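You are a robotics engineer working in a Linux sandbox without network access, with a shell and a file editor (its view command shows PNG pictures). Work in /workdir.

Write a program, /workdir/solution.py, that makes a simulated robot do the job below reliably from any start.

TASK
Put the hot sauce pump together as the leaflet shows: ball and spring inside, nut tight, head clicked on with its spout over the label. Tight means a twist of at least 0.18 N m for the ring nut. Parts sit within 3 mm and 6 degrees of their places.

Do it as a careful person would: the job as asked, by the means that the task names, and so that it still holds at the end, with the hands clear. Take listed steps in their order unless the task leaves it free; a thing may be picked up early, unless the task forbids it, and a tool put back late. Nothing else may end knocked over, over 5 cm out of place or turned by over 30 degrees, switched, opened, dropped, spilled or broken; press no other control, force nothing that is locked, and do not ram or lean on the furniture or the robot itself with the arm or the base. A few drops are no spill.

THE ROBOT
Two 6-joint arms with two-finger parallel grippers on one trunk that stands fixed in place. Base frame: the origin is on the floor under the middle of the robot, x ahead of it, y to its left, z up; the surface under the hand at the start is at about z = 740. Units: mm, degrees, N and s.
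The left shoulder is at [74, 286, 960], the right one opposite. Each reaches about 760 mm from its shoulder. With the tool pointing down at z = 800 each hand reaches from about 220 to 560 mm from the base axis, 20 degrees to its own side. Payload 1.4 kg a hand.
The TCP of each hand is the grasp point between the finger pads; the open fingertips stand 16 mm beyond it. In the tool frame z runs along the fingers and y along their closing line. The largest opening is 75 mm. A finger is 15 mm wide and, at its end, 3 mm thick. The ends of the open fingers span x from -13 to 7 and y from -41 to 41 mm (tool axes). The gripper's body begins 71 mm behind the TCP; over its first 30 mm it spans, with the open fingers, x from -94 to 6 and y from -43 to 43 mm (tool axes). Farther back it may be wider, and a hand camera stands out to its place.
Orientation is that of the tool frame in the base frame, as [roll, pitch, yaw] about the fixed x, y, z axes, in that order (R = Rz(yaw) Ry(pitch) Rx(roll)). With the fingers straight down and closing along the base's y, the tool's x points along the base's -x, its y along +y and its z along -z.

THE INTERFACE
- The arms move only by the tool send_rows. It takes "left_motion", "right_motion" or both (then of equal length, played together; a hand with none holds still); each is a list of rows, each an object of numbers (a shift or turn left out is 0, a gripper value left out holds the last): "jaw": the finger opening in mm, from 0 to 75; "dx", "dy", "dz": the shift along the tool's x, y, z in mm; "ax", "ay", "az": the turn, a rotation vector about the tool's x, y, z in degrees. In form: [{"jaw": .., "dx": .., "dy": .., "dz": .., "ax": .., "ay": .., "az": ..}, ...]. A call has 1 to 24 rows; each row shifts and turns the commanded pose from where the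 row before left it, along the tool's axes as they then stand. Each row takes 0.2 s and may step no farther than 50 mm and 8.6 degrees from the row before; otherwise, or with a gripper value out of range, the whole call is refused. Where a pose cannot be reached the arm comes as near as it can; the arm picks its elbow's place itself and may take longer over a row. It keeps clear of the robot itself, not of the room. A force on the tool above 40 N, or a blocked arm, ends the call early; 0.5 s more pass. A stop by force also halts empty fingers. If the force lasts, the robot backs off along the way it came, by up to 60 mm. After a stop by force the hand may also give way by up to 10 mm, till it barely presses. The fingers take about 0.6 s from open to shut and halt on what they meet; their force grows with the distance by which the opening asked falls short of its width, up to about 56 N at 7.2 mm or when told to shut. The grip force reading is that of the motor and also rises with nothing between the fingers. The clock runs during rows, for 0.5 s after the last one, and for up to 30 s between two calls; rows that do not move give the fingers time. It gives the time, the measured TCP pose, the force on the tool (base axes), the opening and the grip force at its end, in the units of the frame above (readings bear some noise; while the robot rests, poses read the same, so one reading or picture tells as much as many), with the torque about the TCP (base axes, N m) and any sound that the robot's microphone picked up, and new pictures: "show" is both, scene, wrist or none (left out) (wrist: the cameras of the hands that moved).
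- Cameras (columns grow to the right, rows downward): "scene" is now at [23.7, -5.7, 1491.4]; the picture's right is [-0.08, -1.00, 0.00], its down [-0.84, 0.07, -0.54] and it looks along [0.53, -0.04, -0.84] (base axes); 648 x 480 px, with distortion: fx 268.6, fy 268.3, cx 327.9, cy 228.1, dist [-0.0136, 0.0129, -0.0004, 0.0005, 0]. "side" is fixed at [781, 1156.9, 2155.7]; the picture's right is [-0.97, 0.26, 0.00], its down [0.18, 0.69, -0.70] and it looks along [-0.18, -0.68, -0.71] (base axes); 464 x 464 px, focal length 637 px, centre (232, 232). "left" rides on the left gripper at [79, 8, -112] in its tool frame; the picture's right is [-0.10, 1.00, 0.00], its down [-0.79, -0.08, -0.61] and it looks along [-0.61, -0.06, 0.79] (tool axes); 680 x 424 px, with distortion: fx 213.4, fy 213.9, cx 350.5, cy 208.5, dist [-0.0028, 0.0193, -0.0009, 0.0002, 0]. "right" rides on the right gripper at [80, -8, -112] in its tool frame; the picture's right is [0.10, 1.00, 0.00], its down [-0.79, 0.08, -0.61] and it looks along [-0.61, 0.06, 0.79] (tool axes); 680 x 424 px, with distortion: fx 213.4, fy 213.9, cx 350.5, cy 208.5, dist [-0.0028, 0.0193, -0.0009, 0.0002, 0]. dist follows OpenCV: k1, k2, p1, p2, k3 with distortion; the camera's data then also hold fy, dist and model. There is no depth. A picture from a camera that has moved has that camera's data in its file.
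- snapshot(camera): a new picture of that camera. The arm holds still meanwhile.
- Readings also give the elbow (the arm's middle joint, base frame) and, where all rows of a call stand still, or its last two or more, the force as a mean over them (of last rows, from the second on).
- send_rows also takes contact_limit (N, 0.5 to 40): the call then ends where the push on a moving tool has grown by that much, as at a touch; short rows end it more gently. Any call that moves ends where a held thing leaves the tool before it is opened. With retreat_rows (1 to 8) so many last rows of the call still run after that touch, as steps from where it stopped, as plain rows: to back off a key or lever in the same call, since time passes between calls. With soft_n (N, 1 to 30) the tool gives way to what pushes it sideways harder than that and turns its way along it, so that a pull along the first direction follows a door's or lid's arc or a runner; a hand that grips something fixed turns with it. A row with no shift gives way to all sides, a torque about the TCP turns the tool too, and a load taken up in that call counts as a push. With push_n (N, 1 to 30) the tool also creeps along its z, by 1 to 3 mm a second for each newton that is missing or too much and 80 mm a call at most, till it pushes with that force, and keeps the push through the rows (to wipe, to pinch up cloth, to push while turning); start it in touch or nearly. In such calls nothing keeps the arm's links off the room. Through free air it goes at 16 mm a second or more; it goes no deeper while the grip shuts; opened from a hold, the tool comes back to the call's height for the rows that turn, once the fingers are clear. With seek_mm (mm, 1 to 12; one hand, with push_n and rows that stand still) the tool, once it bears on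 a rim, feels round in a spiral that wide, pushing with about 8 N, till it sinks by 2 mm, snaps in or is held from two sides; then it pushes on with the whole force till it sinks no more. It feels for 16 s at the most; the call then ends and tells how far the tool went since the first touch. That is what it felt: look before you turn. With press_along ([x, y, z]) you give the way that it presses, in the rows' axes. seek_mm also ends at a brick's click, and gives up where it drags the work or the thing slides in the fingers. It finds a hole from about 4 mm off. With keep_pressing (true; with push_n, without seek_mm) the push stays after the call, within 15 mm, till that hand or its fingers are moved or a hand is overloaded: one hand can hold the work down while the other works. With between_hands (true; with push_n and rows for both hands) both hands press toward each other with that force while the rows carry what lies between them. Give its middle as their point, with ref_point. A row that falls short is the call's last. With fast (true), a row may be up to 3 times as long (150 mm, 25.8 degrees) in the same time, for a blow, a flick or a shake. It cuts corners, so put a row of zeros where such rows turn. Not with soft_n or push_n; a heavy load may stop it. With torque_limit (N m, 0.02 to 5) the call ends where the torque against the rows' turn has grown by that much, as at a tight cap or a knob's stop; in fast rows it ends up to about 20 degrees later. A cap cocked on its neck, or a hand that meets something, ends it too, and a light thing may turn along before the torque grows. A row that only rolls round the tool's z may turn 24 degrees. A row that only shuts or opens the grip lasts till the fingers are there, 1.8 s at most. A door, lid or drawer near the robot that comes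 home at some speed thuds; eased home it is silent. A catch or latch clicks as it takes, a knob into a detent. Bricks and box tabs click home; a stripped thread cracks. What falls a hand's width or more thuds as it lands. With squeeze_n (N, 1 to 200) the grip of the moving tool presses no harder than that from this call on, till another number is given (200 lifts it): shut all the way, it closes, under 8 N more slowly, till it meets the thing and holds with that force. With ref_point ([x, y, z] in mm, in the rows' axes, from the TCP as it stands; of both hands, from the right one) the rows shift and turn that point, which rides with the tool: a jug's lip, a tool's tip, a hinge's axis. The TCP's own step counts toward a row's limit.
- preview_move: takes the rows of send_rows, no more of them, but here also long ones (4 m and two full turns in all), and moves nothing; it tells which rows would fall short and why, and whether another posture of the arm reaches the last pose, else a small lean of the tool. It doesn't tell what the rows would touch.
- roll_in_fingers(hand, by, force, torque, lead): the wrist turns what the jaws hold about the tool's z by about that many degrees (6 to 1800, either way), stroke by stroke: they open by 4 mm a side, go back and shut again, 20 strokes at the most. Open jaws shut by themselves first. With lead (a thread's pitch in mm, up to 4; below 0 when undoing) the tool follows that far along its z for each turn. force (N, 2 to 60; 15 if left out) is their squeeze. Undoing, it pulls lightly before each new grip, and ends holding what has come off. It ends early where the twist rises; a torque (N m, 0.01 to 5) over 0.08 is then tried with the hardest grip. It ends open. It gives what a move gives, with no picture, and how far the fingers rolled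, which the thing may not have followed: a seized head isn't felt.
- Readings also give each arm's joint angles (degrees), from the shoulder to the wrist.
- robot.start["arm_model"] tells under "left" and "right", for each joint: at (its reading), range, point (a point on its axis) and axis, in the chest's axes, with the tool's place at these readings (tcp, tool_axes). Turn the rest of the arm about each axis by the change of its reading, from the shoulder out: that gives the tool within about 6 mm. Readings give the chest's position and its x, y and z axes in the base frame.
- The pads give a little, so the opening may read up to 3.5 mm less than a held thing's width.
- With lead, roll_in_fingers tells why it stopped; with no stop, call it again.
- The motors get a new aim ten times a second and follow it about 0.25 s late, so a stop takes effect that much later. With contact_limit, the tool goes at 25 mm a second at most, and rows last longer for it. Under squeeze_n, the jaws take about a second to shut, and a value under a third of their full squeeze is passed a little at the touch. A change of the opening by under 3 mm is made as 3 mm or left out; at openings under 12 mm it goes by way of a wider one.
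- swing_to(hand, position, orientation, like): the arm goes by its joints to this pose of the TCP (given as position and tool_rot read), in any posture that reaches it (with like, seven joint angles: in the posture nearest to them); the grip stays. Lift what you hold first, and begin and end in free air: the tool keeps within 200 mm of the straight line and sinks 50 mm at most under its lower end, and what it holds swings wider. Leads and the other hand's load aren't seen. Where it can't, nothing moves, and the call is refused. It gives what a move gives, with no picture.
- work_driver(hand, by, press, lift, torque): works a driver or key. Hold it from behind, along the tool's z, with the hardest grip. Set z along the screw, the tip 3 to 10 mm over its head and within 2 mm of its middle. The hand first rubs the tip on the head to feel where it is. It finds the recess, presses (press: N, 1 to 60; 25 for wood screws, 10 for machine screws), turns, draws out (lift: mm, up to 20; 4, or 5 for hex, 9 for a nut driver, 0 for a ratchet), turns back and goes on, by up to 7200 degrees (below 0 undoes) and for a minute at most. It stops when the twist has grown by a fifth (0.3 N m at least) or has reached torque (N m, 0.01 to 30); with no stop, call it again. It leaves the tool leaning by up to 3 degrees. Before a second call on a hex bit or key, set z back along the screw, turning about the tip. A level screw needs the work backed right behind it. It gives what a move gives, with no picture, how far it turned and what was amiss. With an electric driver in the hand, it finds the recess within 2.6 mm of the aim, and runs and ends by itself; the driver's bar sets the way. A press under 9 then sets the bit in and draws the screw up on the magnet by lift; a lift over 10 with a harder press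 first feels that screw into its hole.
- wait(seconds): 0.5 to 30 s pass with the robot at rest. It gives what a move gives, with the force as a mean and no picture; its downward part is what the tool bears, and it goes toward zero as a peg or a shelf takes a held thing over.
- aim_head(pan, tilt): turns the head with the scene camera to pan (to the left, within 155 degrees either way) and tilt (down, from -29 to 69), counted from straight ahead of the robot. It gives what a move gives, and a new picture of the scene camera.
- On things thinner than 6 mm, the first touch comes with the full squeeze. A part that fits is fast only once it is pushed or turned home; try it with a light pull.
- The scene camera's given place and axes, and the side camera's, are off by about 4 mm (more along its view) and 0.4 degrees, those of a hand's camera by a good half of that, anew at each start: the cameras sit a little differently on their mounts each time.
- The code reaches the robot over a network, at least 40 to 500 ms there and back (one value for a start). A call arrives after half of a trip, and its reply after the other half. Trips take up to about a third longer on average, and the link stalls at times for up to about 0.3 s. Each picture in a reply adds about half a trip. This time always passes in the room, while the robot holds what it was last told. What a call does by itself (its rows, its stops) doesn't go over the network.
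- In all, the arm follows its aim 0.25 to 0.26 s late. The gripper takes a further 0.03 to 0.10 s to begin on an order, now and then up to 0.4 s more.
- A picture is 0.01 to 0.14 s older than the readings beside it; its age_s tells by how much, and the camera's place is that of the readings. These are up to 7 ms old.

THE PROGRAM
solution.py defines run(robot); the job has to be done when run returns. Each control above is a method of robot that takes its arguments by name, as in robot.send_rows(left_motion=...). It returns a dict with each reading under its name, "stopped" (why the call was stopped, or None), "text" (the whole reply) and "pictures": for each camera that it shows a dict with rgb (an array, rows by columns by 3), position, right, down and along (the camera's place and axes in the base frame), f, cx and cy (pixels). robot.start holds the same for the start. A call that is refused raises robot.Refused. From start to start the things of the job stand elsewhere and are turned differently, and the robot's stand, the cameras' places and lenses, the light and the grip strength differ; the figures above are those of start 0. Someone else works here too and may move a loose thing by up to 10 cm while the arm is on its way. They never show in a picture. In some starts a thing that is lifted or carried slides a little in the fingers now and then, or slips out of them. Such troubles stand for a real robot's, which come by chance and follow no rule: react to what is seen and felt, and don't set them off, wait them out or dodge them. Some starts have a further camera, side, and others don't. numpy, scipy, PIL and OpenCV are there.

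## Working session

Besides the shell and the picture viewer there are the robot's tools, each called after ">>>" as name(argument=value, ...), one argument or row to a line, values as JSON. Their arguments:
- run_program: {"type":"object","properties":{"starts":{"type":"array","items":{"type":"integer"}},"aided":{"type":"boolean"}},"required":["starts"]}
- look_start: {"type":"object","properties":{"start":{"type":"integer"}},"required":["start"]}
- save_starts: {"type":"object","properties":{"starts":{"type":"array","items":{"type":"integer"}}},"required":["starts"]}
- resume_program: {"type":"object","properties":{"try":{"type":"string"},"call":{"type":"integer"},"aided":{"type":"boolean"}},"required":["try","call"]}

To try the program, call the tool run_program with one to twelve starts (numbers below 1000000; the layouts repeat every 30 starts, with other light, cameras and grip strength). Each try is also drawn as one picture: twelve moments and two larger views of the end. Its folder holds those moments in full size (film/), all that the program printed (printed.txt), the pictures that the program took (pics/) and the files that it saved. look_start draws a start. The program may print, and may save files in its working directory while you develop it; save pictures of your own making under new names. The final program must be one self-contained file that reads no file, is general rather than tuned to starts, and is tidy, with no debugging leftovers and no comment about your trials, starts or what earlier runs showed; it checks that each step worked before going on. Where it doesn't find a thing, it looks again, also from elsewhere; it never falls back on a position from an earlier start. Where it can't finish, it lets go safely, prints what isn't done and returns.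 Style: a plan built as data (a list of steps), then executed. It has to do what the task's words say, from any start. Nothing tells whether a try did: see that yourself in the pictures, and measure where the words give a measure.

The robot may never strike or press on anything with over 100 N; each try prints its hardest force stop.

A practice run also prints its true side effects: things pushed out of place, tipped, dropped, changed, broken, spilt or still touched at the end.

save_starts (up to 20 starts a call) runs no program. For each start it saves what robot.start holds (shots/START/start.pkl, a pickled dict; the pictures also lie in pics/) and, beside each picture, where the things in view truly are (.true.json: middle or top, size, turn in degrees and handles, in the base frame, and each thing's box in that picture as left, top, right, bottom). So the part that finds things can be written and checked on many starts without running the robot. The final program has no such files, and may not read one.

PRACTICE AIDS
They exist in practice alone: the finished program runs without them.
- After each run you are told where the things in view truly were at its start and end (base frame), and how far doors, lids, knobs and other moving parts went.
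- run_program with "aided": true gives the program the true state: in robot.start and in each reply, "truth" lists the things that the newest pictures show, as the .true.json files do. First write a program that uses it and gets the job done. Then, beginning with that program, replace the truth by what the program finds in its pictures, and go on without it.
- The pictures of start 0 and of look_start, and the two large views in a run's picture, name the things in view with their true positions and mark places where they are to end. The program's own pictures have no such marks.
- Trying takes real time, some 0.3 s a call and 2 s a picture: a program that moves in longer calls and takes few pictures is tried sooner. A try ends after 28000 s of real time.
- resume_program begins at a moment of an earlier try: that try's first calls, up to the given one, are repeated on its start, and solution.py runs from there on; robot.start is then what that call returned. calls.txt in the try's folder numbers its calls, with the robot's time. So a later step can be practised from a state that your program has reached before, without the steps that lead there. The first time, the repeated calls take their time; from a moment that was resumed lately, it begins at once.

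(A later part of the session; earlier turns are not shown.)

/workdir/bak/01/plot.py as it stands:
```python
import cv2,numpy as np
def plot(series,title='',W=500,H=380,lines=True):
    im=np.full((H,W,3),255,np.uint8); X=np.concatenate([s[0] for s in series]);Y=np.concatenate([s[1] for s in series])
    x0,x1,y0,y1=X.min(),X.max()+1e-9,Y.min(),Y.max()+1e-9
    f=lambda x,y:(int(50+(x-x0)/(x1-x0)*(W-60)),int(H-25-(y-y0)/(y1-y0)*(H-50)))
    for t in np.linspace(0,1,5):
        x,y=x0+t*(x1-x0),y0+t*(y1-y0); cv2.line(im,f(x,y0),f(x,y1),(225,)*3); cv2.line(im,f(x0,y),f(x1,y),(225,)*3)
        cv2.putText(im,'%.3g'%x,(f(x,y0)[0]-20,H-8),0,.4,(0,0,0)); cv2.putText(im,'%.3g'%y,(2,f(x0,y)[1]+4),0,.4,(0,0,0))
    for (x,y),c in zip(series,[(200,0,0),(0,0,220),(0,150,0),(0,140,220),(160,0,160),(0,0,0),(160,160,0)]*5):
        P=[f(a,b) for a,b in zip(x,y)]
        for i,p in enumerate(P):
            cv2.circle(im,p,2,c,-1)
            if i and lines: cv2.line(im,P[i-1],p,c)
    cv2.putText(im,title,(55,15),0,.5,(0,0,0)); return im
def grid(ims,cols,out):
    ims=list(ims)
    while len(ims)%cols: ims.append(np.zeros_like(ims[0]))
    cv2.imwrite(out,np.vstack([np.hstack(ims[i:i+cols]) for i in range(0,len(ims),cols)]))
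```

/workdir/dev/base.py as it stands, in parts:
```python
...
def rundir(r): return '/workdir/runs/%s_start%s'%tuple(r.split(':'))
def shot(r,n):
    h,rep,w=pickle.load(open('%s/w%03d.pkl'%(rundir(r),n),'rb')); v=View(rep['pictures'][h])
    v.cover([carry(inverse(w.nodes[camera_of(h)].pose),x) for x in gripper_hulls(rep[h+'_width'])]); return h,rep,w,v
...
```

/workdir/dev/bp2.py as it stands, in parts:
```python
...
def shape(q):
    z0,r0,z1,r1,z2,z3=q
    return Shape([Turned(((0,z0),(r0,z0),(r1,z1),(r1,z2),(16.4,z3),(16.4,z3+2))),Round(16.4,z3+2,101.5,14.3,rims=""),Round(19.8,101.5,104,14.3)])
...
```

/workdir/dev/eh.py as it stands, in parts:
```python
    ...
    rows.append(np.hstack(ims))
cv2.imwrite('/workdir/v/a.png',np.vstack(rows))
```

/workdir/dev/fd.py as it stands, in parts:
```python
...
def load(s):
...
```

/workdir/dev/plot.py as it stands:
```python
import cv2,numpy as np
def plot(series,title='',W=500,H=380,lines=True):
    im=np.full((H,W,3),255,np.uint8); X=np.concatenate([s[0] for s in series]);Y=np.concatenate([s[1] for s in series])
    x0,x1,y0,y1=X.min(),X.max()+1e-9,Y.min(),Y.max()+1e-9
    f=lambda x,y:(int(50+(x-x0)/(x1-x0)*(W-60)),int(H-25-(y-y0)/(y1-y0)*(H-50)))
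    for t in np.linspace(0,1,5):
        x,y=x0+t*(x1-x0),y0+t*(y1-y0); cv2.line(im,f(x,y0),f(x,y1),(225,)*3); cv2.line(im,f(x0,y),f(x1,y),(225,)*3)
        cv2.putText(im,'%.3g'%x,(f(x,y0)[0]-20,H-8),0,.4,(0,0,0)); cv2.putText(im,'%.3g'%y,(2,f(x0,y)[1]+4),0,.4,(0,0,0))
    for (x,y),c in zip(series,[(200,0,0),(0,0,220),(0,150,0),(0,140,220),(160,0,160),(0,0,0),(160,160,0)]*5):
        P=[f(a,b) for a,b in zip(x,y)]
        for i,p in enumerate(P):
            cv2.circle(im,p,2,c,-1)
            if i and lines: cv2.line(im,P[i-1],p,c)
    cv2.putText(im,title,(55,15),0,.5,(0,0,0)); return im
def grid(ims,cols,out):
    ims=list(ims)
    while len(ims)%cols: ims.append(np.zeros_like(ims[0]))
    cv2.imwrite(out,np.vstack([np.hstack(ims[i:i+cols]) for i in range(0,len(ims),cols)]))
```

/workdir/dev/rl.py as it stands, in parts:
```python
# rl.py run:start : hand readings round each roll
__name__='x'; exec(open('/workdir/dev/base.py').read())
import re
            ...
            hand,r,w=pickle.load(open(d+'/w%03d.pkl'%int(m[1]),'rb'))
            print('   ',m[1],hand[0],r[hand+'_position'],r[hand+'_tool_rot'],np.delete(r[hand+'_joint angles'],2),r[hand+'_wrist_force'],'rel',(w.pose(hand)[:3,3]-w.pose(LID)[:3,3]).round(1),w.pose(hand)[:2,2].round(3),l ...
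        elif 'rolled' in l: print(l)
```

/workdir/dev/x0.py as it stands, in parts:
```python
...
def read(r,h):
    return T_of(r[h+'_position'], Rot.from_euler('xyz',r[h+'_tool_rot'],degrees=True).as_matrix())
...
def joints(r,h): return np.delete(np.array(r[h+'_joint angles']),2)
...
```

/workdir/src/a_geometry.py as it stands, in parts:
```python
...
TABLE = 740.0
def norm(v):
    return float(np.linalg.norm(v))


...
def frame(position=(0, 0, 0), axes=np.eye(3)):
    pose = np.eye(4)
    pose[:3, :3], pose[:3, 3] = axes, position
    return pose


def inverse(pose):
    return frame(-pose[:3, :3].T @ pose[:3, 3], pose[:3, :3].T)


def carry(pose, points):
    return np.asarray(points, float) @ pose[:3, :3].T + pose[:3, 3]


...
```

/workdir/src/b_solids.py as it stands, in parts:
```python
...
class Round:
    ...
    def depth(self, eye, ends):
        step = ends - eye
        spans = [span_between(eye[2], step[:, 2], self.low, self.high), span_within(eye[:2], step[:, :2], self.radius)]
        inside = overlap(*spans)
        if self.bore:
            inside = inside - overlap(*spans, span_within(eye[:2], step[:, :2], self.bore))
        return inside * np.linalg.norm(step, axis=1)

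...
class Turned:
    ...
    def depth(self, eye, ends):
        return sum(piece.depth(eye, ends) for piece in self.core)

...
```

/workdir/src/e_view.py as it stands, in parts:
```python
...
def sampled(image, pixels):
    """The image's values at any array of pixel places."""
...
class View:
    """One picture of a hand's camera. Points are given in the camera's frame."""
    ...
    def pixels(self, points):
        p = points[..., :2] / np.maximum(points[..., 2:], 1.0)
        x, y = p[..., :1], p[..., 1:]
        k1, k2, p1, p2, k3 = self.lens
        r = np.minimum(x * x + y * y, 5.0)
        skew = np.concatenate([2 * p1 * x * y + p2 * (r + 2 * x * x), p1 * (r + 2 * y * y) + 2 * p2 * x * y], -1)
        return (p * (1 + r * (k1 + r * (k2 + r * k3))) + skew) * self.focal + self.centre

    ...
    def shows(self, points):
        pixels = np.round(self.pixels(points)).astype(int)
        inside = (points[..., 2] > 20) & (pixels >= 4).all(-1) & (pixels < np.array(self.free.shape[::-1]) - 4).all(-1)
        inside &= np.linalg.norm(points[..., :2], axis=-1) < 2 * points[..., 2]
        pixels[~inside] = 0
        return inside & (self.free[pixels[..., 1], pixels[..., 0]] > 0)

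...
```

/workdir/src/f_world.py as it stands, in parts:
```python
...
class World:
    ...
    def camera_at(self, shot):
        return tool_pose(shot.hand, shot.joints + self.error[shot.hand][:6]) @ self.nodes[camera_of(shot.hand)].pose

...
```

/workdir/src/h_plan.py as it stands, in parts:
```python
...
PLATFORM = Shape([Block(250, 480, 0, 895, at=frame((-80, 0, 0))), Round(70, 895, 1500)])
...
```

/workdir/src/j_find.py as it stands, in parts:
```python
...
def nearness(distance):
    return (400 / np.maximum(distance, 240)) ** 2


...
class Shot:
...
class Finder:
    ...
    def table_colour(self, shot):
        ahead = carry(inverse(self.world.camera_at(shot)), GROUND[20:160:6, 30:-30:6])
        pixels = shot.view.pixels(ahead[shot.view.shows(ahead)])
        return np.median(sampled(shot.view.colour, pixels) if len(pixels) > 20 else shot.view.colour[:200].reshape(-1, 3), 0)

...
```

View /workdir/runs/043_start115/film.png

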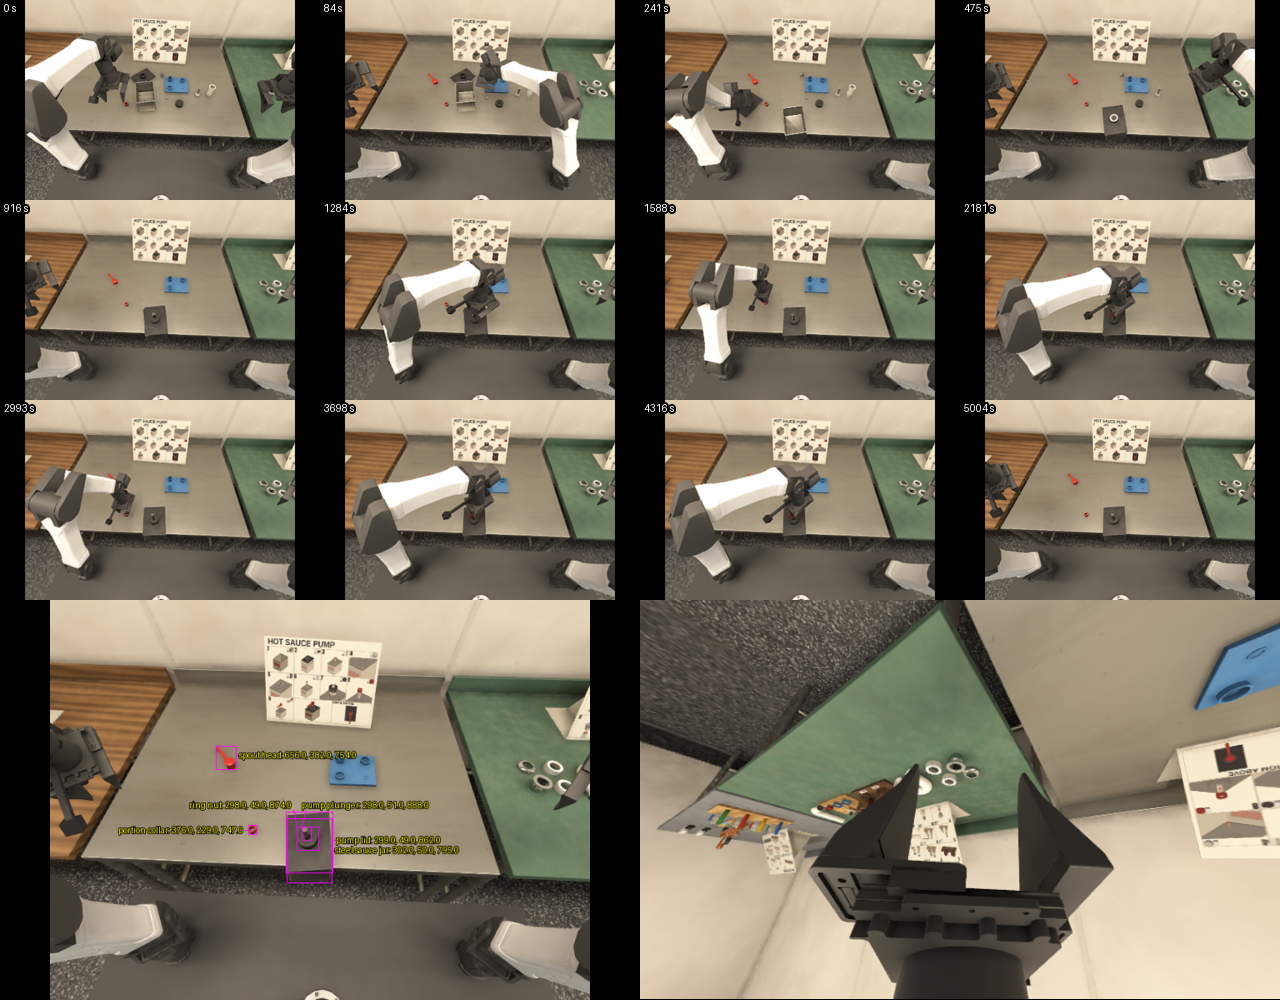

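```bash
cd /workdir && cat src/h_plan.py
```

```text
# --------------------------------------------------------------------------- choosing grips, places and paths

HEADINGS = np.arange(0.0, 360.0, 5.0)
TILTS = np.r_[-165.0, -150, -140:-120:5, -120:-60:15, -60:40:10, 38:60:3, 63, 68, 75:120:15, 120:141:5, 150:181:15]
PLATFORM = Shape([Block(250, 480, 0, 895, at=frame((-80, 0, 0))), Round(70, 895, 1500)])
TABLE_FRONT = 215.0
SPOTS = np.array([(x, y, TABLE) for x in range(250, 560, 30) for y in range(-450, 361, 30)], float)
PARKED = np.array([-35.0, -10.0, 95.0, 70.0, 90.0, 0.0])
RAISED = np.array([0.0, 0.0, 72.0, 72.0, 90.0, 0.0])
HOVER = 45.0
LIFT = 35.0


@dataclass
class Margins:
    """What a grip has to leave free: degrees in the joints, and mm to the table, to obstacles and for lifting."""
    joints: float
    table: float
    room: float
    lift: float
    gape: float


AMPLE, TIGHT = Margins(3.5, 2.0, 2.0, LIFT, 1.0), Margins(1.2, 0.0, -3.0, 15.0, 0.5)


@dataclass
class Move:
    """A way to take a thing and to put it down: the tool's pose on it as it is taken, and the tool's at the end."""
    cost: float = math.inf
    hand: str = None
    pinch: Pinch = None
    grip: np.ndarray = None
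    tool: np.ndarray = None

    def goal(self):
        return self.tool @ inverse(self.grip)


def cheapest(moves):
    return min([Move(), *moves], key=lambda move: move.cost)


def other_hand(hand):
    return HANDS[hand == HANDS[0]]


def reach_to(hand, points):
    return np.linalg.norm((points - SHOULDER[hand])[..., :2], axis=-1)


def is_fallen(pose):
    return pose[..., 2, 2] < 0.7


def lean_of(tools):
    return np.degrees(np.arccos(np.clip(-tools[..., 2, 2], -1, 1)))


def stance_of(name, pose):
    return min(KINDS[name].stances, key=lambda stance: abs(abs(stance.tilt) - angle_between(pose[:3, 2], Z)))


def stance_pose(name, stance):
    """The pose of a thing that has its middle over the origin."""
    axes = turn(stance.tilt * X)
    return frame(stance.height * Z - flat(axes[:, 2]) * KINDS[name].height / 2, axes)


def on_table(pose):
    """The pose stood upright on the table."""
    return frame(flat(pose[:3, 3]) + TABLE * Z, swing_onto(pose[:3, 2], Z) @ pose[:3, :3])


def at_rest(name, pose):
    """The pose in which a thing ends when it is let go on the table."""
    return on_table(pose) if stance_of(name, pose).topples else pose


def pad_point(pinch):
    """The middle of the pads in the tool frame."""
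    return np.array([np.interp(pinch.depth, (4, 10), (1.0, -2.5)), 0.0, FINGER_TIP - pinch.depth])


def grips_for(pinch):
    """Tool poses in a thing's frame, for each heading and tilt."""
    pad, headings = pad_point(pinch), np.array((90, 270) if pinch.out else HEADINGS)[:, None]
    axes = about(2, headings) @ about(0, (90, -90)) if pinch.endwise else pointing(headings, TILTS)
    too_low = pinch.floor - pinch.height - (axes @ (FINGER_CORNERS - pad).T)[..., 2, :].min(-1)
    return frames(pinch.point() + np.maximum(too_low, 0)[..., None] * Z - axes @ pad, axes)


def closes_level(poses, grips):
    """Whether the fingers close along a level line, as they must on a fallen thing."""
    return np.abs((poses @ grips)[..., 2, 1]) < np.where(is_fallen(poses), 0.1, 0.9)


def misses_bulges(pinch, grips):
    """Whether the fingers close clear of the thing's wider sections."""
    clear, axes = np.ones(grips.shape[:-2], bool), grips[..., :3, :3]
    for height, aside in itertools.product(pinch.bulges, (-12, 0, 12)):
        offsets = height * Z + aside * np.cross(Z, axes[..., 1]) - grips[..., :3, 3]
        x, _, z = np.moveaxis(np.einsum("...i,...ij", offsets, axes), -1, 0)
        clear &= (z > FINGER_TIP + 2) | (x > FINGER_BACK + 2) | (x < np.interp(-z, -FINGER[:, 0], FINGER[:, 2]) - 2)
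    return clear


def rim_grips():
    """Tool poses in the jar's frame that take it by a wall."""
    kind, grips = KINDS[JAR], []
    pot = kind.shape.solids[0]
    half = np.array([pot.half_x, pot.half_y, 0]) - pot.wall / 2
    for out, along in ((X, Y), (-X, Y), (Y, X), (-Y, X)):
        for share, way, tilt in itertools.product(np.arange(-0.6, 0.7, 0.2), (1, -1), (-15, 0, 15, 30, 45, 55, 65, 75)):
            axes = pointing(bearing(way * along), tilt)
            grips.append(frame(half * (out + share * along) + kind.pinch.height * Z - axes @ pad_point(kind.pinch), axes))
    return np.array(grips)


def wide_opening(pinch):
    return min(OPEN, pinch.width + pinch.gape * max(26, 42 - pinch.width))


def thing_spheres(name, pose):
    """Spheres that cover a thing at this pose."""
    kind = KINDS[name]
    if name == LID:
        spheres = [(x, y, 8, 14) for x in (-46, -23, 0, 23, 46) for y in (-66, -44, -22, 0, 22, 44, 66)]
    elif name == JAR:
        spheres = [(x, y, z, 13) for x in np.linspace(-44, 44, 5) for y in np.linspace(-64, 64, 7) for z in (10, 35, 100)]
    elif name == HEAD:
        spheres = [(0, 0, 15, 20)] + [(0, y, 14, 14) for y in (-30, -52, -74, -94)]
    else:
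        r = min(kind.radius, kind.height / 2)
        ring = spokes(6) * (kind.radius - r) if kind.radius > r + 3 else np.zeros((1, 3))
        spheres = [(x, y, z, r) for x, y, _ in ring for z in np.linspace(r, kind.height - r, int(kind.height / r))]
    spheres = np.array(spheres, float)
    return np.c_[carry(pose, spheres[:, :3]), spheres[:, 3]]


def room_around(spheres, obstacles):
    """The least distance from the spheres to the obstacles."""
    return min([math.inf] + [(shape.distance(carry(inverse(pose), spheres[:, :3])) - spheres[:, 3]).min()
                             for shape, pose, _ in obstacles])


def spaced(hand, stops, pace=26.0):
    """Postures on the way through the stops, a row's length apart."""
    path = [stops[0]]
    for a, b in zip(stops, stops[1:]):
        fine = tool_pose(hand, a + np.linspace(0, 1, 9)[:, None] * (b - a))
        steps = np.abs([gap(p, q) for p, q in zip(fine, fine[1:])]).sum(0)
        count = math.ceil(max(norm(steps[:3]) / pace, norm(steps[3:]) / 6.5, np.abs(b - a).max() / 7))
        path += [a + (b - a) * (i + 1) / count for i in range(count)]
    return np.array(path + [stops[-1]])


class Planner:
    def __init__(self, world):
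        self.world, self.margins = world, AMPLE
        self.shunned = {}       # the space in which each lost bulky thing may now stand
        self.failed = []        # the hands and tool poses of the grips that were tried in vain since the last good one

    def daring(self):
        """A planner like this one for things that are hard to get at: it takes them high up, with tight margins."""
        planner = copy.copy(self)
        planner.margins = TIGHT
        return planner

    def pinches_for(self, name, pose):
        kind, pinches = KINDS[name], stance_of(name, pose).pinches
        if self.margins is TIGHT and kind.height > 15 and not is_fallen(pose):
            pinches = [replace(kind.pinch, height=0.6 * kind.pinch.height + 0.4 * kind.height, depth=5)]
        return [replace(pinch, gape=self.margins.gape) for pinch in pinches]

    def obstacle(self, name, pose=None):
        """A thing's shape, pose and outer radius."""
        kind = KINDS[name]
        return kind.shape, self.world.pose(name) if pose is None else pose, math.hypot(kind.radius, kind.height)

    def obstacles(self, without=None):
        standing = [name for name in self.world.standing() if name != without]
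        return [(PLATFORM, np.eye(4), math.inf), *self.shunned.values(), *map(self.obstacle, standing)]

    def clearance(self, hand, postures, spheres, obstacles, other_posture=PARKED, floor=TABLE):
        """The least distance from the arm and its spheres to the table, the obstacles and the other arm."""
        centres, radii = arm_spheres(hand, postures, spheres)
        room = centres[..., 2] - floor
        for shape, pose, reach in obstacles:
            near = np.linalg.norm(centres - pose[:3, 3], axis=-1) < reach + radii + 40
            if near.any():
                room[near] = np.minimum(room[near], shape.distance(carry(inverse(pose), centres[near])))
        for centre, radius in zip(*arm_spheres(other_hand(hand), other_posture, np.array([(-20, 0, -90, 125.0)]))):
            room = np.minimum(room, np.linalg.norm(centres - centre, axis=-1) - radius)
        return (room - radii).min(-1)

    def costs(self, hand, tools, rise, opening, obstacles, allowed=True):
        """The cost of each tool pose, which must also work when raised and when drawn back."""
        cost = np.full(tools.shape[:-2], np.inf)
        able = allowed & (tools[..., 2, 2] < 0.2)
        variants = [tools[able], frames(tools[able][:, :3, 3] + rise * Z, tools[able][:, :3, :3])]
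        variants += [tools[able] @ frame(-back * Z) for back in (HOVER / 2, HOVER)]
        postures = posture_for(hand, np.stack(variants, -3))
        room = room_in_joints(postures).min(-1)
        able[able] = roomy = room > self.margins.joints
        if roomy.any():
            postures, spheres = postures[roomy], hand_spheres(opening)
            spheres[spheres[:, 2] > 5, 3] -= 4
            above = self.clearance(hand, postures[:, 0], spheres, [])
            clear = np.minimum(self.clearance(hand, postures, spheres, obstacles, floor=-math.inf), 16)
            wrist = np.abs(postures[:, 0] - JOINT_ZERO)
            fair = 60 / np.minimum(room[roomy], 20) + wrist[:, 4] / 12 + wrist[:, 5] / 40 + 20 / np.clip(above, 1, 16)
            fair += 40 / np.maximum(clear.min(-1) + 0.2 * clear.mean(-1), 1) + 5 * np.maximum(2 - clear.min(-1), 0)
            cost[able] = np.where((clear.min(-1) > self.margins.room) & (above > self.margins.table), fair, np.inf)
        for tried_hand, tried in self.failed:
            cost += 5 * (tried_hand == hand) * (np.linalg.norm((tools - tried) * (1, 1, 1, 0.012), axis=(-2, -1)) < 0.5)
        return cost

    def takings(self, name, pose, steepest=180.0, anywhere=False):
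        """For each hand and pinch that can take a thing from a pose, or from a like pose anywhere:
        these, the grips and their costs."""
        obstacles, found = self.obstacles(name) + [self.obstacle(name, pose)], []
        for hand, pinch in itertools.product(HANDS, self.pinches_for(name, pose)):
            grips = grips_for(pinch)
            lean = lean_of(pose @ grips)
            allowed = closes_level(pose, grips) & misses_bulges(pinch, grips) & (lean_of(grips) < steepest + 1) & (lean < 80)
            if anywhere:
                costs = np.where(allowed & (lean < 60), lean / 5, np.inf)
            else:
                costs = lean / 5 + self.costs(hand, pose @ grips, self.margins.lift, wide_opening(pinch), obstacles, allowed)
            if np.isfinite(costs).any():
                found.append((hand, pinch, grips, costs))
        return found

    def best_move(self, name, takings, goals, rise=LIFT):
        """The cheapest way to bring a thing to one of the goals."""
        symmetry, obstacles, moves = KINDS[name].symmetry, self.obstacles(name), []
        for (hand, pinch, grips, pick), goal in itertools.product(takings, goals):
            useful = closes_level(goal, grips) & (np.isfinite(pick) if symmetry else np.isfinite(pick).any(0))
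            place = self.costs(hand, goal @ grips, rise, wide_opening(pinch), obstacles, useful)
            spun = np.indices(place.shape)[0] if symmetry else np.broadcast_to(place.argmin(0), place.shape)
            total = pick + np.take_along_axis(place, spun, 0)
            i, j = np.unravel_index(total.argmin(), total.shape)
            moves.append(Move(total[i, j], hand, pinch, grips[i, j], goal @ grips[spun[i, j], j]))
        return cheapest(moves)

    def free_spots(self, name, stance, hands, reserved=()):
        """Lists of poses in which a thing may be put at one free place each, the handiest places first."""
        obstacles = self.obstacles(name) + list(reserved)
        room = np.min([shape.distance(carry(inverse(pose), SPOTS + z * Z)) for shape, pose, _ in obstacles for z in (7, 100)], 0)
        stretch = np.min([np.abs(reach_to(hand, SPOTS) - 320) for hand in hands], 0)
        cost = np.linalg.norm(SPOTS - self.world.pose(name)[:3, 3], axis=1) / 250 + (stretch / 70) ** 2
        period, taken = 360 if stance.tilt % 180 else KINDS[name].symmetry or 1, []
        for spot in SPOTS[np.argsort(cost + 150 / np.clip(room, 1, 110))]:
            if all(norm(spot - other) > 40 for other in taken) and len(taken) < 40:
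                poses = [frame(spot, turn(yaw * Z)) @ stance_pose(name, stance) for yaw in np.arange(0, period, 30)]
                footprints = [thing_spheres(name, at_rest(name, pose)) for pose in poses]
                poses = [pose for pose, spheres in zip(poses, footprints)
                         if (spheres[:, 0] - spheres[:, 3]).min() > TABLE_FRONT and room_around(spheres, obstacles) > 22]
                if poses:
                    taken.append(spot)
                    yield poses

    def relay(self, name, hands, onward=lambda pose: 0.0, reserved=()):
        """The best move to a free place near these hands; onward gives the cost of going on from there.
        A fallen thing is stood up, or else put so that it can be stood up in the fewest further moves."""
        pose, stances, tried, next_goals = self.world.pose(name), KINDS[name].stances, [], []
        takings = self.takings(name, pose)

        def further(goal):
            if is_fallen(at_rest(name, goal)):
                return self.best_move(name, self.takings(name, goal), next_goals).cost
            return onward(at_rest(name, goal))

        for stance in stances[:stances.index(stance_of(name, pose)) + 1] if takings else ():
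            ideal, moves = self.takings(name, frame(TABLE * Z) @ stance_pose(name, stance), anywhere=True), []
            next_goals = list(itertools.islice((goal for goal in tried if self.best_move(name, ideal, [goal]).hand), 30))
            tried = []
            for goals in self.free_spots(name, stance, HANDS if stance.tilt else hands, reserved):
                tried += goals
                for some in [[goal] for goal in goals] if stance.tilt else [goals]:
                    move = self.best_move(name, takings, some)
                    if move.hand:
                        move.cost += min(further(move.goal()), 100.0) + 0.4 * len(moves)
                        moves.append(move)
                if sum(move.cost < 100 for move in moves) >= 4:
                    break
            if moves:
                return cheapest(moves)
        return Move()

    def resting_place(self, hand, name):
        """A pose on the table to which a hand can bring what it holds."""
        held, obstacles = self.world.nodes[name].pose, self.obstacles()
        for stance in KINDS[name].stances:
            for goals in self.free_spots(name, stance, [hand]):
                spins = (0,) if KINDS[name].symmetry else HEADINGS
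                goals = np.array([goal @ frame(axes=turn(spin * Z)) for goal in goals for spin in spins])
                costs = self.costs(hand, goals @ inverse(held), LIFT, OPEN, obstacles, closes_level(goals, inverse(held)))
                if np.isfinite(costs.min()):
                    return goals[costs.argmin()]
        raise Trouble(f"there is no place to put the {name} down")

    def vantages(self, hand, name, tool, drawback):
        """Tool poses near this one at which the hand's camera has bare table behind the held thing, the best first;
        drawback gives a further cost of a pose."""
        nodes, obstacles, kind = self.world.nodes, self.obstacles(), KINDS[name]
        tools = frames(tool[:3, 3] + np.concatenate([r * spokes(12) for r in (50, 90, 130)]), tool[:3, :3])
        costs = self.costs(hand, tools, 0, OPEN, obstacles)
        for i, pose in enumerate(tools):
            eye, middle = (pose @ nodes[camera_of(hand)].pose)[:3, 3], carry(pose @ nodes[name].pose, kind.height / 2 * Z)
            stretch = np.linspace(1, (eye[2] - TABLE) / (eye[2] - middle[2]), 12)[:, None]
            sight = np.c_[eye + stretch * (middle - eye), stretch * min(kind.radius + 6, 60 if name in BULKY else 30)]
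            clutter = max(-room_around(sight, obstacles), TABLE_FRONT + sight[-1, 3] - sight[-1, 0], 0)
            costs[i] += norm(pose[:3, 3] - tool[:3, 3]) / 40 + clutter / 2 + drawback(pose)
        found = []
        for pose in tools[np.argsort(costs)[:np.isfinite(costs).sum()]]:
            if all(norm(pose[:3, 3] - other[:3, 3]) > 80 for other in found):
                found.append(pose)
        return found[:3] or [tool]

    def jar_path(self):
        """The stops on the jar's cheapest way to where an arm can stand over it, and the parts in that way."""
        pose, others = self.world.pose(JAR), [name for name in self.world.standing() if name != JAR]
        body = thing_spheres(JAR, frame(axes=pose[:3, :3]))
        shifts = np.stack(np.mgrid[-480:61:15, -330:331:15], -1)
        places = pose[:3, 3] + np.dstack([shifts, np.zeros(shifts.shape[:2])])
        centres = places[:, :, None] + body[:, :3]
        room = np.array([(shape.distance(carry(inverse(at), centres)) - body[:, 3]).min(-1)
                         for shape, at, _ in map(self.obstacle, others)])
        start = np.argwhere(~shifts.any(-1))[0]
        hits = room < np.minimum(20, room[:, start[0], start[1]] - 1)[:, None, None]
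        crowds = room < np.where([is_fallen(self.world.pose(name)) for name in others], 130, 40)[:, None, None]
        prices = np.array([math.inf if KINDS[name].pinch is None else 1.5 + (name in BULKY) for name in others])
        nearer, farther = np.sort([reach_to(hand, places) for hand in HANDS], 0)
        comfort = np.maximum(nearer - 350, 0) / 25 + 4 * step_up(farther, 455, 20)
        fit = (nearer > 250) & (nearer < 405) & ((centres[..., 0] - body[:, 3]).min(-1) > TABLE_FRONT)
        best = (math.inf, None, None)
        for end in np.argwhere(fit):
            for stops in ([start, end], [start, (end[0], start[1]), end], [start, (start[0], end[1]), end]):
                line = np.concatenate([np.linspace(a, b, 30) for a, b in zip(stops, stops[1:])])
                cells = line.round().astype(int)
                blocking = hits[:, cells[:, 0], cells[:, 1]].any(1)
                blocking |= crowds[:, end[0], end[1]] & np.isfinite(prices) & (end != start).any()
                steps = 15 * np.linalg.norm(np.diff(line, axis=0), axis=1)
                length = steps @ (1 + np.maximum(nearer[cells[1:, 0], cells[1:, 1]] - 520, 0) / 40)
                cost = comfort[tuple(end)] + length / 120 + 0.6 * (length > 0) * len(stops) + prices[blocking].sum()
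                if cost < best[0]:
                    best = (cost, [places[tuple(stop)] for stop in stops], list(itertools.compress(others, blocking)))
        if best[1] is None:
            raise Trouble("the jar cannot be brought within reach")
        return best[1:]

    def lane(self, stops):
        """Obstacles that keep the jar's way free, and some room round its last stop."""
        axes, pot = self.world.pose(JAR)[:3, :3], KINDS[JAR].shape.solids[0]
        places = [(place, 6) for a, b in zip(stops, stops[1:]) for place in np.linspace(a, b, int(norm(b - a) / 30) + 2)]
        return [(Shape([Block(pot.half_x + room, pot.half_y + room, 0, pot.high)]), frame(place, axes), math.inf)
                for place, room in places + [(stops[-1], 30)]]

    def best_drag(self, end):
        """The best grip on the jar's wall for sliding it toward a place, and how far that grip takes it."""
        pose, grips, pinch, moves = self.world.pose(JAR), rim_grips(), KINDS[JAR].pinch, []
        way, obstacles = flat(end - pose[:3, 3]), self.obstacles(JAR)
        levers = grips[:, :3, 3] @ pose[:3, :3].T
        awkward = np.abs(np.cross(unit(way), levers)[:, 2]) / 25 - levers @ unit(way) / 40 + 12 * (1 + grips[:, 2, 2])
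        for hand in HANDS:
            cost = self.costs(hand, pose @ grips, 0, wide_opening(pinch), obstacles + [self.obstacle(JAR)])
            for share in (0.25, 0.5, 0.75, 1.0):
                there = moved(pose, share * way) @ grips
                cost = np.maximum(cost, self.costs(hand, there, 0, wide_opening(pinch), obstacles, np.isfinite(cost)))
                i = (cost + awkward).argmin()
                moves.append(Move(cost[i] + awkward[i] + 30 * (1 - share), hand, pinch, grips[i], there[i]))
        return cheapest(moves)

    def exits(self, hand, posture):
        """Ways out of a posture, as lists of stops: straight up for a stretch, then some way toward the raised posture."""
        pose = tool_pose(hand, posture)
        rises = posture_for(hand, frames(pose[:3, 3] + np.arange(30, 181, 30)[:, None] * Z, pose[:3, :3]))
        stops = [posture, *itertools.takewhile(lambda rise: room_in_joints(rise) > 0, rises)]
        return [stops[:count] + [stops[count - 1] + share * (RAISED - stops[count - 1]) * (0, 1, 1, 1, 0.5, 0)]
                for count in range(1, len(stops) + 1) for share in (0, 0.15, 0.3, 0.55, 1)]

    def route(self, hand, start, end, opening):
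        """Postures that lead from start to end, as directly as leaves room."""
        held, spheres, obstacles = self.world.held_by(hand), hand_spheres(opening), self.obstacles()
        if held:
            spheres = np.r_[spheres, thing_spheres(held, self.world.nodes[held].pose)]
        ends, other = np.array([start, end]), self.world.posture(other_hand(hand))
        at_ends = np.minimum(self.clearance(hand, ends, spheres, obstacles, other), 28) - 3

        def spare(stops):
            path = spaced(hand, stops)
            away = np.linalg.norm(tool_pose(hand, path)[:, None, :3, 3] - tool_pose(hand, ends)[:, :3, 3], axis=-1)
            needed = np.minimum((at_ends + 0.2 * away).min(1), 28)
            return min((self.clearance(hand, path, spheres, obstacles, other) - needed).min(), 0)

        def length(stops):
            return np.linalg.norm(np.diff(tool_pose(hand, spaced(hand, stops))[:, :3, 3], axis=0), axis=1).sum()

        best, most = [start, end], spare([start, end])
        if most < 0:
            leaving, arriving = ([(length(way), spare(way), way) for way in self.exits(hand, posture)] for posture in ends)
            pairs = sorted(itertools.product(leaving, arriving), key=lambda pair: pair[0][0] + pair[1][0])
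            for (_, out_spare, out), (_, in_spare, into) in pairs:
                if min(out_spare, in_spare) > most:
                    room = min(out_spare, in_spare, spare([out[-1], into[-1]]))
                    if room > most:
                        best, most = out + into[::-1], room
        if most < -12:
            raise Trouble(f"there is no free way for the {hand} arm")
        return spaced(hand, best)[1:]
```

```bash
cd /workdir && ls shots | sort -n | paste -sd' '; ls shots/0 shots/0/pics; cat > dev/tv.py <<'E'
# top views of the table from the scene camera
__name__='x'; exec(open('/workdir/dev/base.py').read())
def top(start,step=5.):
    p=start['pictures']['scene']; v=View(p); cam=frame(p['position'],np.c_[p['right'],p['down'],p['along']])
    xs=np.arange(1000,50,-step); ys=np.arange(800,-800,-step)
    g=np.stack(np.meshgrid(xs,ys,[TABLE],indexing='ij'),-1)[:,:,0]
    im=sampled(p['rgb'].astype(np.float32),v.pixels(carry(inverse(cam),g)))
    return np.ascontiguousarray(im[...,::-1].astype(np.uint8)),xs,ys
if len(sys.argv)>1:
    ims=[]
    for s in sys.argv[1:]:
        st=pickle.load(open('/workdir/shots/%s/start.pkl'%s,'rb')); im,xs,ys=top(st)
        for x in (215,): cv2.line(im,(0,int((1000-x)/5)),(20,int((1000-x)/5)),(0,0,255),1); cv2.line(im,(300,int((1000-x)/5)),(320,int((1000-x)/5)),(0,0,255),1)
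        cv2.rectangle(im,(int((800-360)/5),int((1000-550)/5)),(int((800+450)/5),int((1000-215)/5)),(0,255,255),1)
        cv2.putText(im,s,(3,16),0,.6,(0,255,255),2); ims.append(im)
    while len(ims)%5: ims.append(0*ims[0])
    cv2.imwrite('/workdir/v/a.png',np.vstack([np.hstack(ims[i:i+5]) for i in range(0,len(ims),5)]))
E
python dev/tv.py $(seq 0 29)
```

```text
0 1 2 3 4 5 6 7 8 9 10 11 12 13 14 15 16 17 18 19 20 21 22 23 24 25 26 27 28 29
shots/0:
pics
start.pkl

shots/0/pics:
000_left.json
000_left.png
000_left.true.json
000_right.json
000_right.png
000_right.true.json
000_scene.json
000_scene.png
000_scene.true.json
000_side.json
000_side.png
000_side.true.json
```

View /workdir/v/a.png

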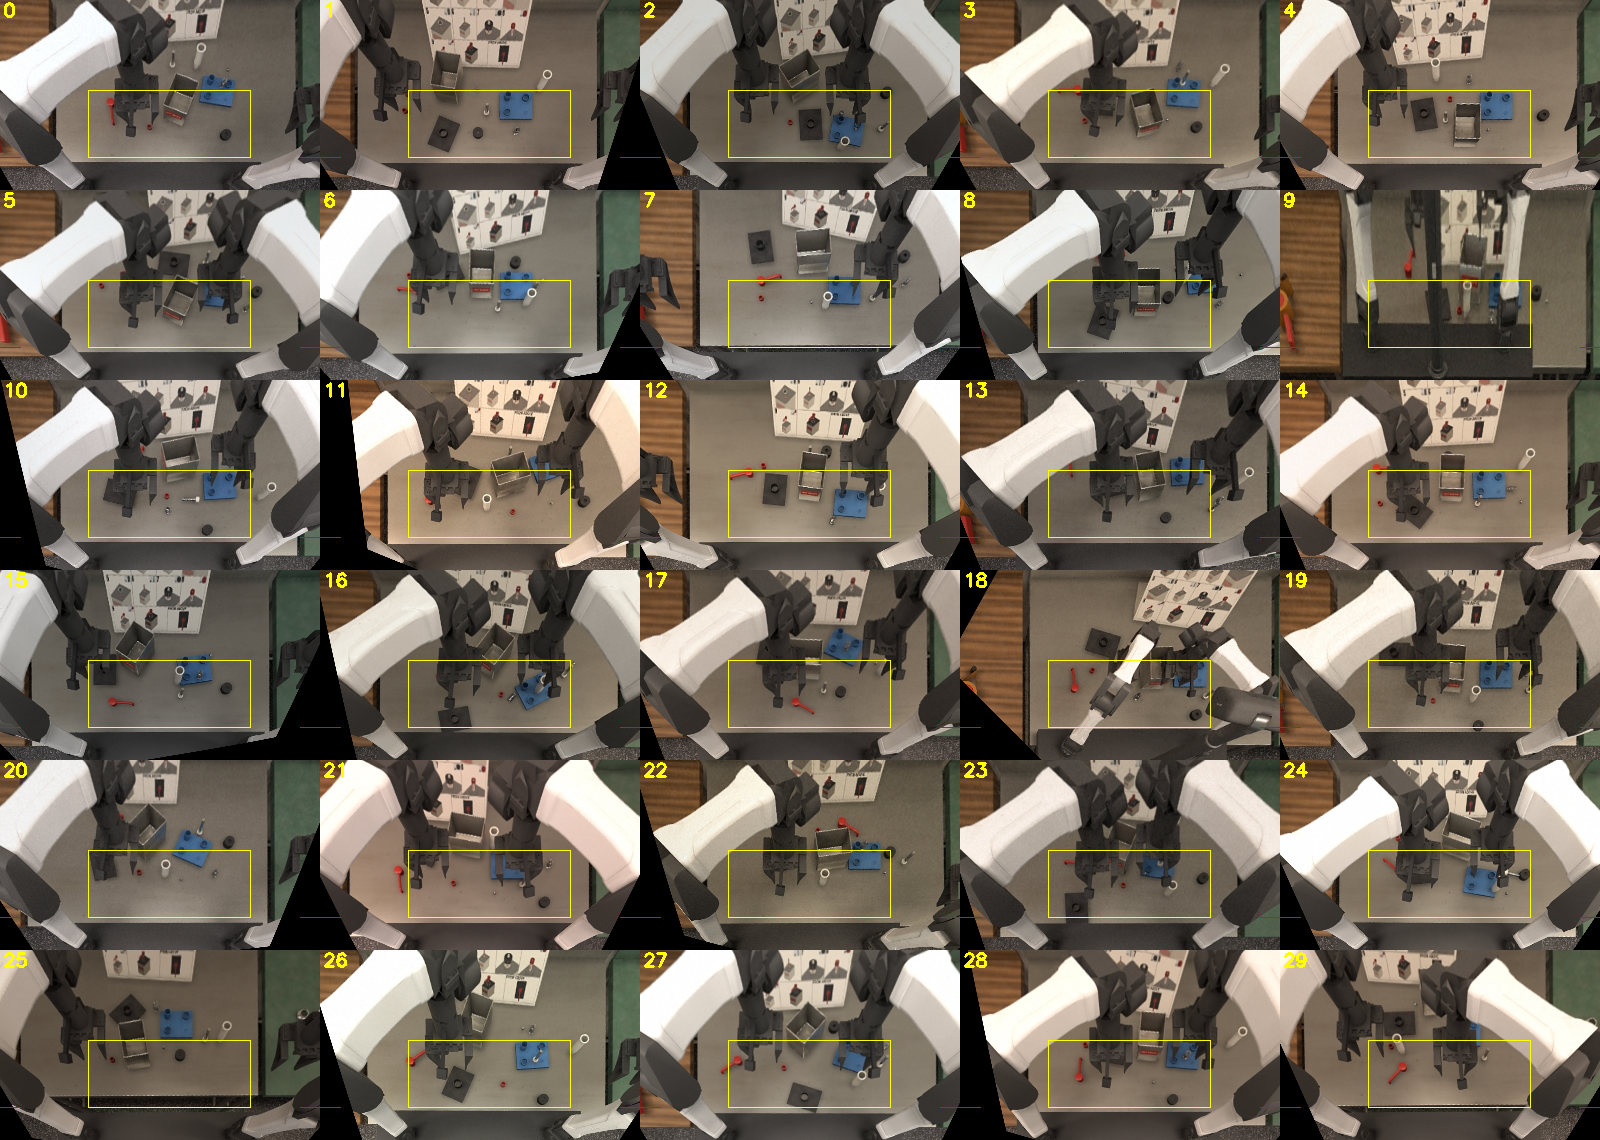

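```bash
cd /workdir && ls -d runs/*/ck_0.pkl | cut -d/ -f2 | paste -sd' '; grep -n "def camera_at" -A8 src/f_world.py; grep -n "def revisit" -A8 src/f_world.py; grep -n "def blockers" -A8 src/f_world.py; grep -n "TABLE_FRONT\|SPOTS\|WORK_AREA" src/*.py | cut -c1-140; cat > dev/tb.py <<'E'
__name__='x'; exec(open('/workdir/dev/base.py').read())
def survey(r):
    W=pickle.load(open(rundir(r)+'/ck_0.pkl','rb')); shots=[]
    for n in range(1,13):
        h,rep,w,v=shot(r,n); shots.append(Shot(h,w.joints[h],v))
    return W,shots
xs=np.arange(700,0,-5.); ys=np.arange(800,-800,-5.)
G=np.stack(np.meshgrid(xs,ys,[TABLE],indexing='ij'),-1)[:,:,0]
if __name__=='x' and sys.argv[0].endswith('tb.py'):
    ims=[]
    for r in sys.argv[1:]:
        W,shots=survey(r); acc=np.zeros(G.shape); wt=np.zeros(G.shape[:2])+1e-6
        for s in shots:
            cam=W.world.camera_at(s); a=carry(inverse(cam),G); seen=s.view.shows(a)
            seen[seen]=PLATFORM.depth(cam[:3,3],G[seen])<1
            k=seen*nearness(np.linalg.norm(a,axis=-1)); acc+=k[...,None]*sampled(s.view.colour,s.view.pixels(a))/W.finder.table_colour(s); wt+=k
        im=np.ascontiguousarray(np.clip(140*acc/wt[...,None],0,255).astype(np.uint8)[...,::-1]); cv2.putText(im,r,(3,16),0,.5,(0,255,255),1); ims.append(im)
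    while len(ims)%5: ims.append(0*ims[0])
    cv2.imwrite('/workdir/v/a.png',np.vstack([np.hstack(ims[i:i+5]) for i in range(0,len(ims),5)]))
E
R=$(ls -d runs/0{29,31,33,40,43}*/ck_0.pkl | cut -d/ -f2 | sed 's/_start/:/'); python dev/tb.py $R
```

```text
019_start0 019_start4 020_start0 020_start4 025_start0 025_start1 025_start2 025_start4 026_start31 026_start32 026_start33 026_start37 026_start40 026_start42 027_start39 027_start41 027_start46 027_start59 027_start62 027_start67 029_start38 029_start44 029_start50 029_start54 029_start69 029_start89 031_start77 031_start79 031_start81 031_start82 031_start83 031_start86 040_start106 040_start109 040_start110 040_start111 040_start117 040_start118 043_start112 043_start113 043_start114 043_start115 043_start136 043_start147
105:    def camera_at(self, shot):
106-        return tool_pose(shot.hand, shot.joints + self.error[shot.hand][:6]) @ self.nodes[camera_of(shot.hand)].pose
107-
108-    def motion(self, name, point):
109-        """How a point that rides on a node shifts and turns with each element of the state."""
110-        rates = np.zeros((6, len(self.cov)))
111-        while name is not None:
112-            node = self.nodes[name]
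113-            if name in HANDS:
100:    def revisit(self, shot):
101-        """Take the arm to stand as it stood for an earlier picture."""
102-        self.arm_moved(shot.hand, shot.joints, drift=0.0)
103-        self.slacken(shot.hand, 0.7)
104-
105-    def camera_at(self, shot):
106-        return tool_pose(shot.hand, shot.joints + self.error[shot.hand][:6]) @ self.nodes[camera_of(shot.hand)].pose
107-
108-    def motion(self, name, point):
130:    def blockers(self, camera, name):
131-        """The other things that may stand in the line of sight to this one."""
132-        eye = self.pose(camera)
133-        target = carry(inverse(eye) @ self.pose(name), Z * KINDS[name].height / 2)
134-        found = []
135-        for other in self.known():
136-            pose = inverse(eye) @ self.pose(other)
137-            middle = carry(pose, Z * KINDS[other].height / 2)
138-            nearest = target * np.clip(middle @ target / (target @ target), 0, 1)
src/h_plan.py:6:TABLE_FRONT = 215.0
src/h_plan.py:7:SPOTS = np.array([(x, y, TABLE) for x in range(250, 560, 30) for y in range(-450, 361, 30)], float)
src/h_plan.py:250:        room = np.min([shape.distance(carry(inverse(pose), SPOTS + z * Z)) for shape, pose, _ in obstacles for z in (7, 10
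src/h_plan.py:251:        stretch = np.min([np.abs(reach_to(hand, SPOTS) - 320) for hand in hands], 0)
src/h_plan.py:252:        cost = np.linalg.norm(SPOTS - self.world.pose(name)[:3, 3], axis=1) / 250 + (stretch / 70) ** 2
src/h_plan.py:254:        for spot in SPOTS[np.argsort(cost + 150 / np.clip(room, 1, 110))]:
src/h_plan.py:259:                         if (spheres[:, 0] - spheres[:, 3]).min() > TABLE_FRONT and room_around(spheres, obstacles) > 22]
src/h_plan.py:314:            clutter = max(-room_around(sight, obstacles), TABLE_FRONT + sight[-1, 3] - sight[-1, 0], 0)
src/h_plan.py:337:        fit = (nearer > 250) & (nearer < 405) & ((centres[..., 0] - body[:, 3]).min(-1) > TABLE_FRONT)
src/j_find.py:6:WORK_AREA = np.array([(190.0, -660.0), (860.0, 560.0)])
src/j_find.py:7:GROUND = np.stack(np.meshgrid(*[np.arange(low, high, CELL) for low, high in WORK_AREA.T], [TABLE], indexing="ij"), -1)[:, :,
src/j_find.py:111:                i, j = np.maximum((pose[:2, 3] - 130 - WORK_AREA[0]) // CELL, 0).astype(int)ls: cannot access 'runs/033*/ck_0.pkl': No such file or directory
```

View /workdir/v/a.png

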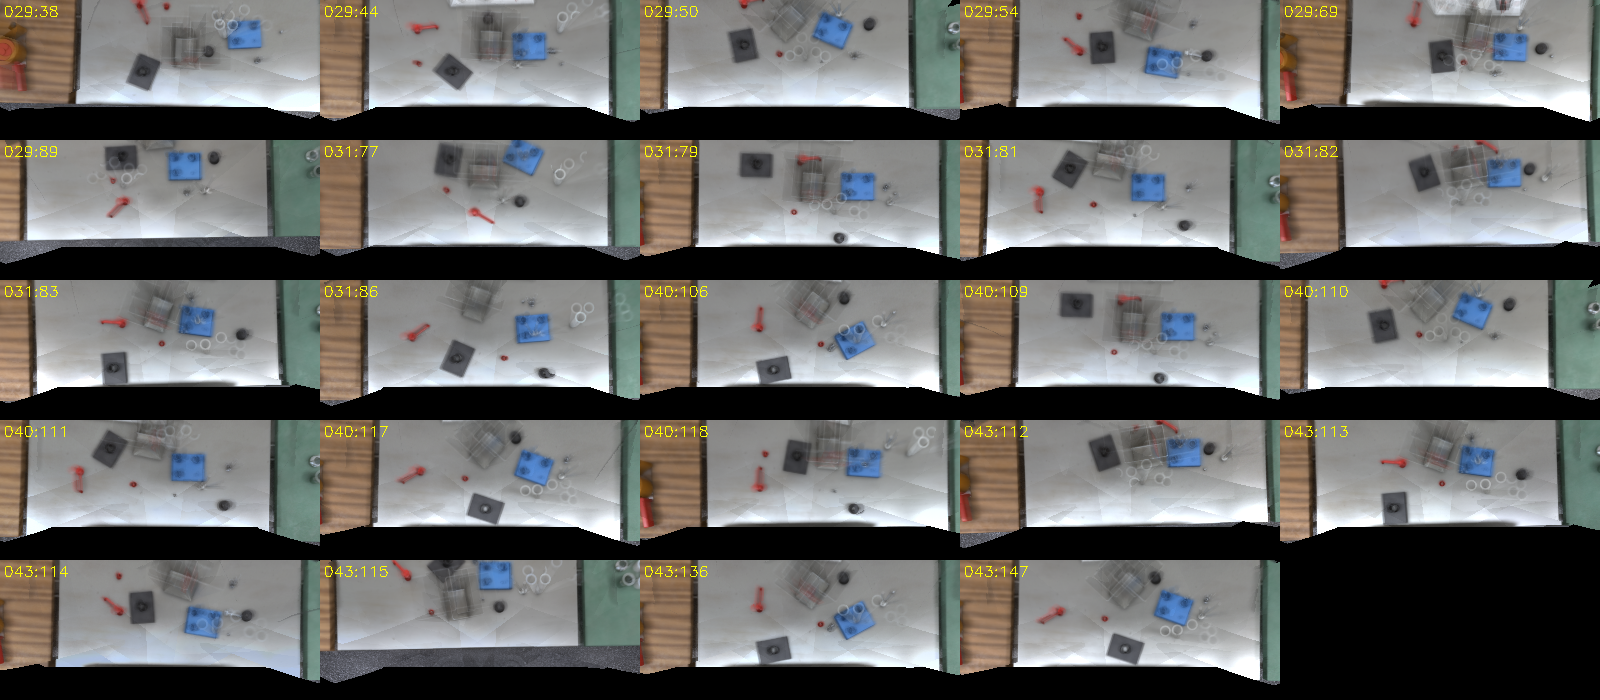

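```bash
cd /workdir && sed -n 1,48p src/f_world.py && grep -n "^TABLE\|^X, \|^GOOD_FIT\|^GLIMPSE" src/*.py
```

```text
# --------------------------------------------------------------------------- what is known, as a Kalman filter
# Its state holds each arm's joint errors (lasting offsets, and play that changes with every move),
# each camera's seat on its hand, and each thing's pose on what carries it.

JOINT_OFFSET = np.array([1.0, 1.0, 1.0, 2.2, 2.2, 2.2])
JOINT_PLAY = np.array([0.18, 0.08, 0.08, 0.1, 0.1, 0.12])
CAMERA_SEAT = (2.2, 2.2, 2.2, 0.3, 0.3, 0.3)
ON_TABLE = (8.0, 8.0, 0.15, 0.1, 0.1, 4.0)
PROPPED = (8.0, 8.0, 6.0, 7.0, 7.0, 4.0)
JOSTLED = np.array([5.0, 5.0, 0.05, 0.05, 0.05, 3.0])
SLID = np.array([2.0, 0.4, 3.0, 1.0, 6.0, 4.0])
GOOD_FIT = 0.36
GLIMPSE = 0.22
CLOSE_RANGE = 220.0     # within this the ball shows a plain outline too


def camera_of(hand):
    return hand + " camera"


@dataclass
class Node:
    slot: slice
    parent: str = None
    pose: np.ndarray = None


class World:
    def __init__(self):
        names = [camera_of(hand) for hand in HANDS] + list(KINDS)
        self.nodes = {hand: Node(slice(12 * i, 12 * i + 12)) for i, hand in enumerate(HANDS)}
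        self.nodes.update({name: Node(slice(24 + 6 * i, 30 + 6 * i)) for i, name in enumerate(names)})
        self.cov = np.diag(np.r_[JOINT_OFFSET, JOINT_PLAY, JOINT_OFFSET, JOINT_PLAY, np.ones(6 * len(names))] ** 2)
        self.joints = {}
        self.error = {hand: np.zeros(12) for hand in HANDS}

    def known(self):
        return [name for name in KINDS if self.root(name) in HANDS or self.nodes[self.root(name)].pose is not None]

    def standing(self):
        return [name for name in self.known() if self.root(name) not in HANDS]

    def held_by(self, hand):
        return next((name for name in self.known() if self.nodes[name].parent == hand), None)

    def root(self, name):
        parent = self.nodes[name].parent
        return name if parent is None else self.root(parent)
src/a_geometry.py:14:X, Y, Z = np.eye(3)
src/a_geometry.py:15:TABLE = 740.0
src/f_world.py:12:GOOD_FIT = 0.36
src/f_world.py:13:GLIMPSE = 0.22
src/h_plan.py:6:TABLE_FRONT = 215.0
```

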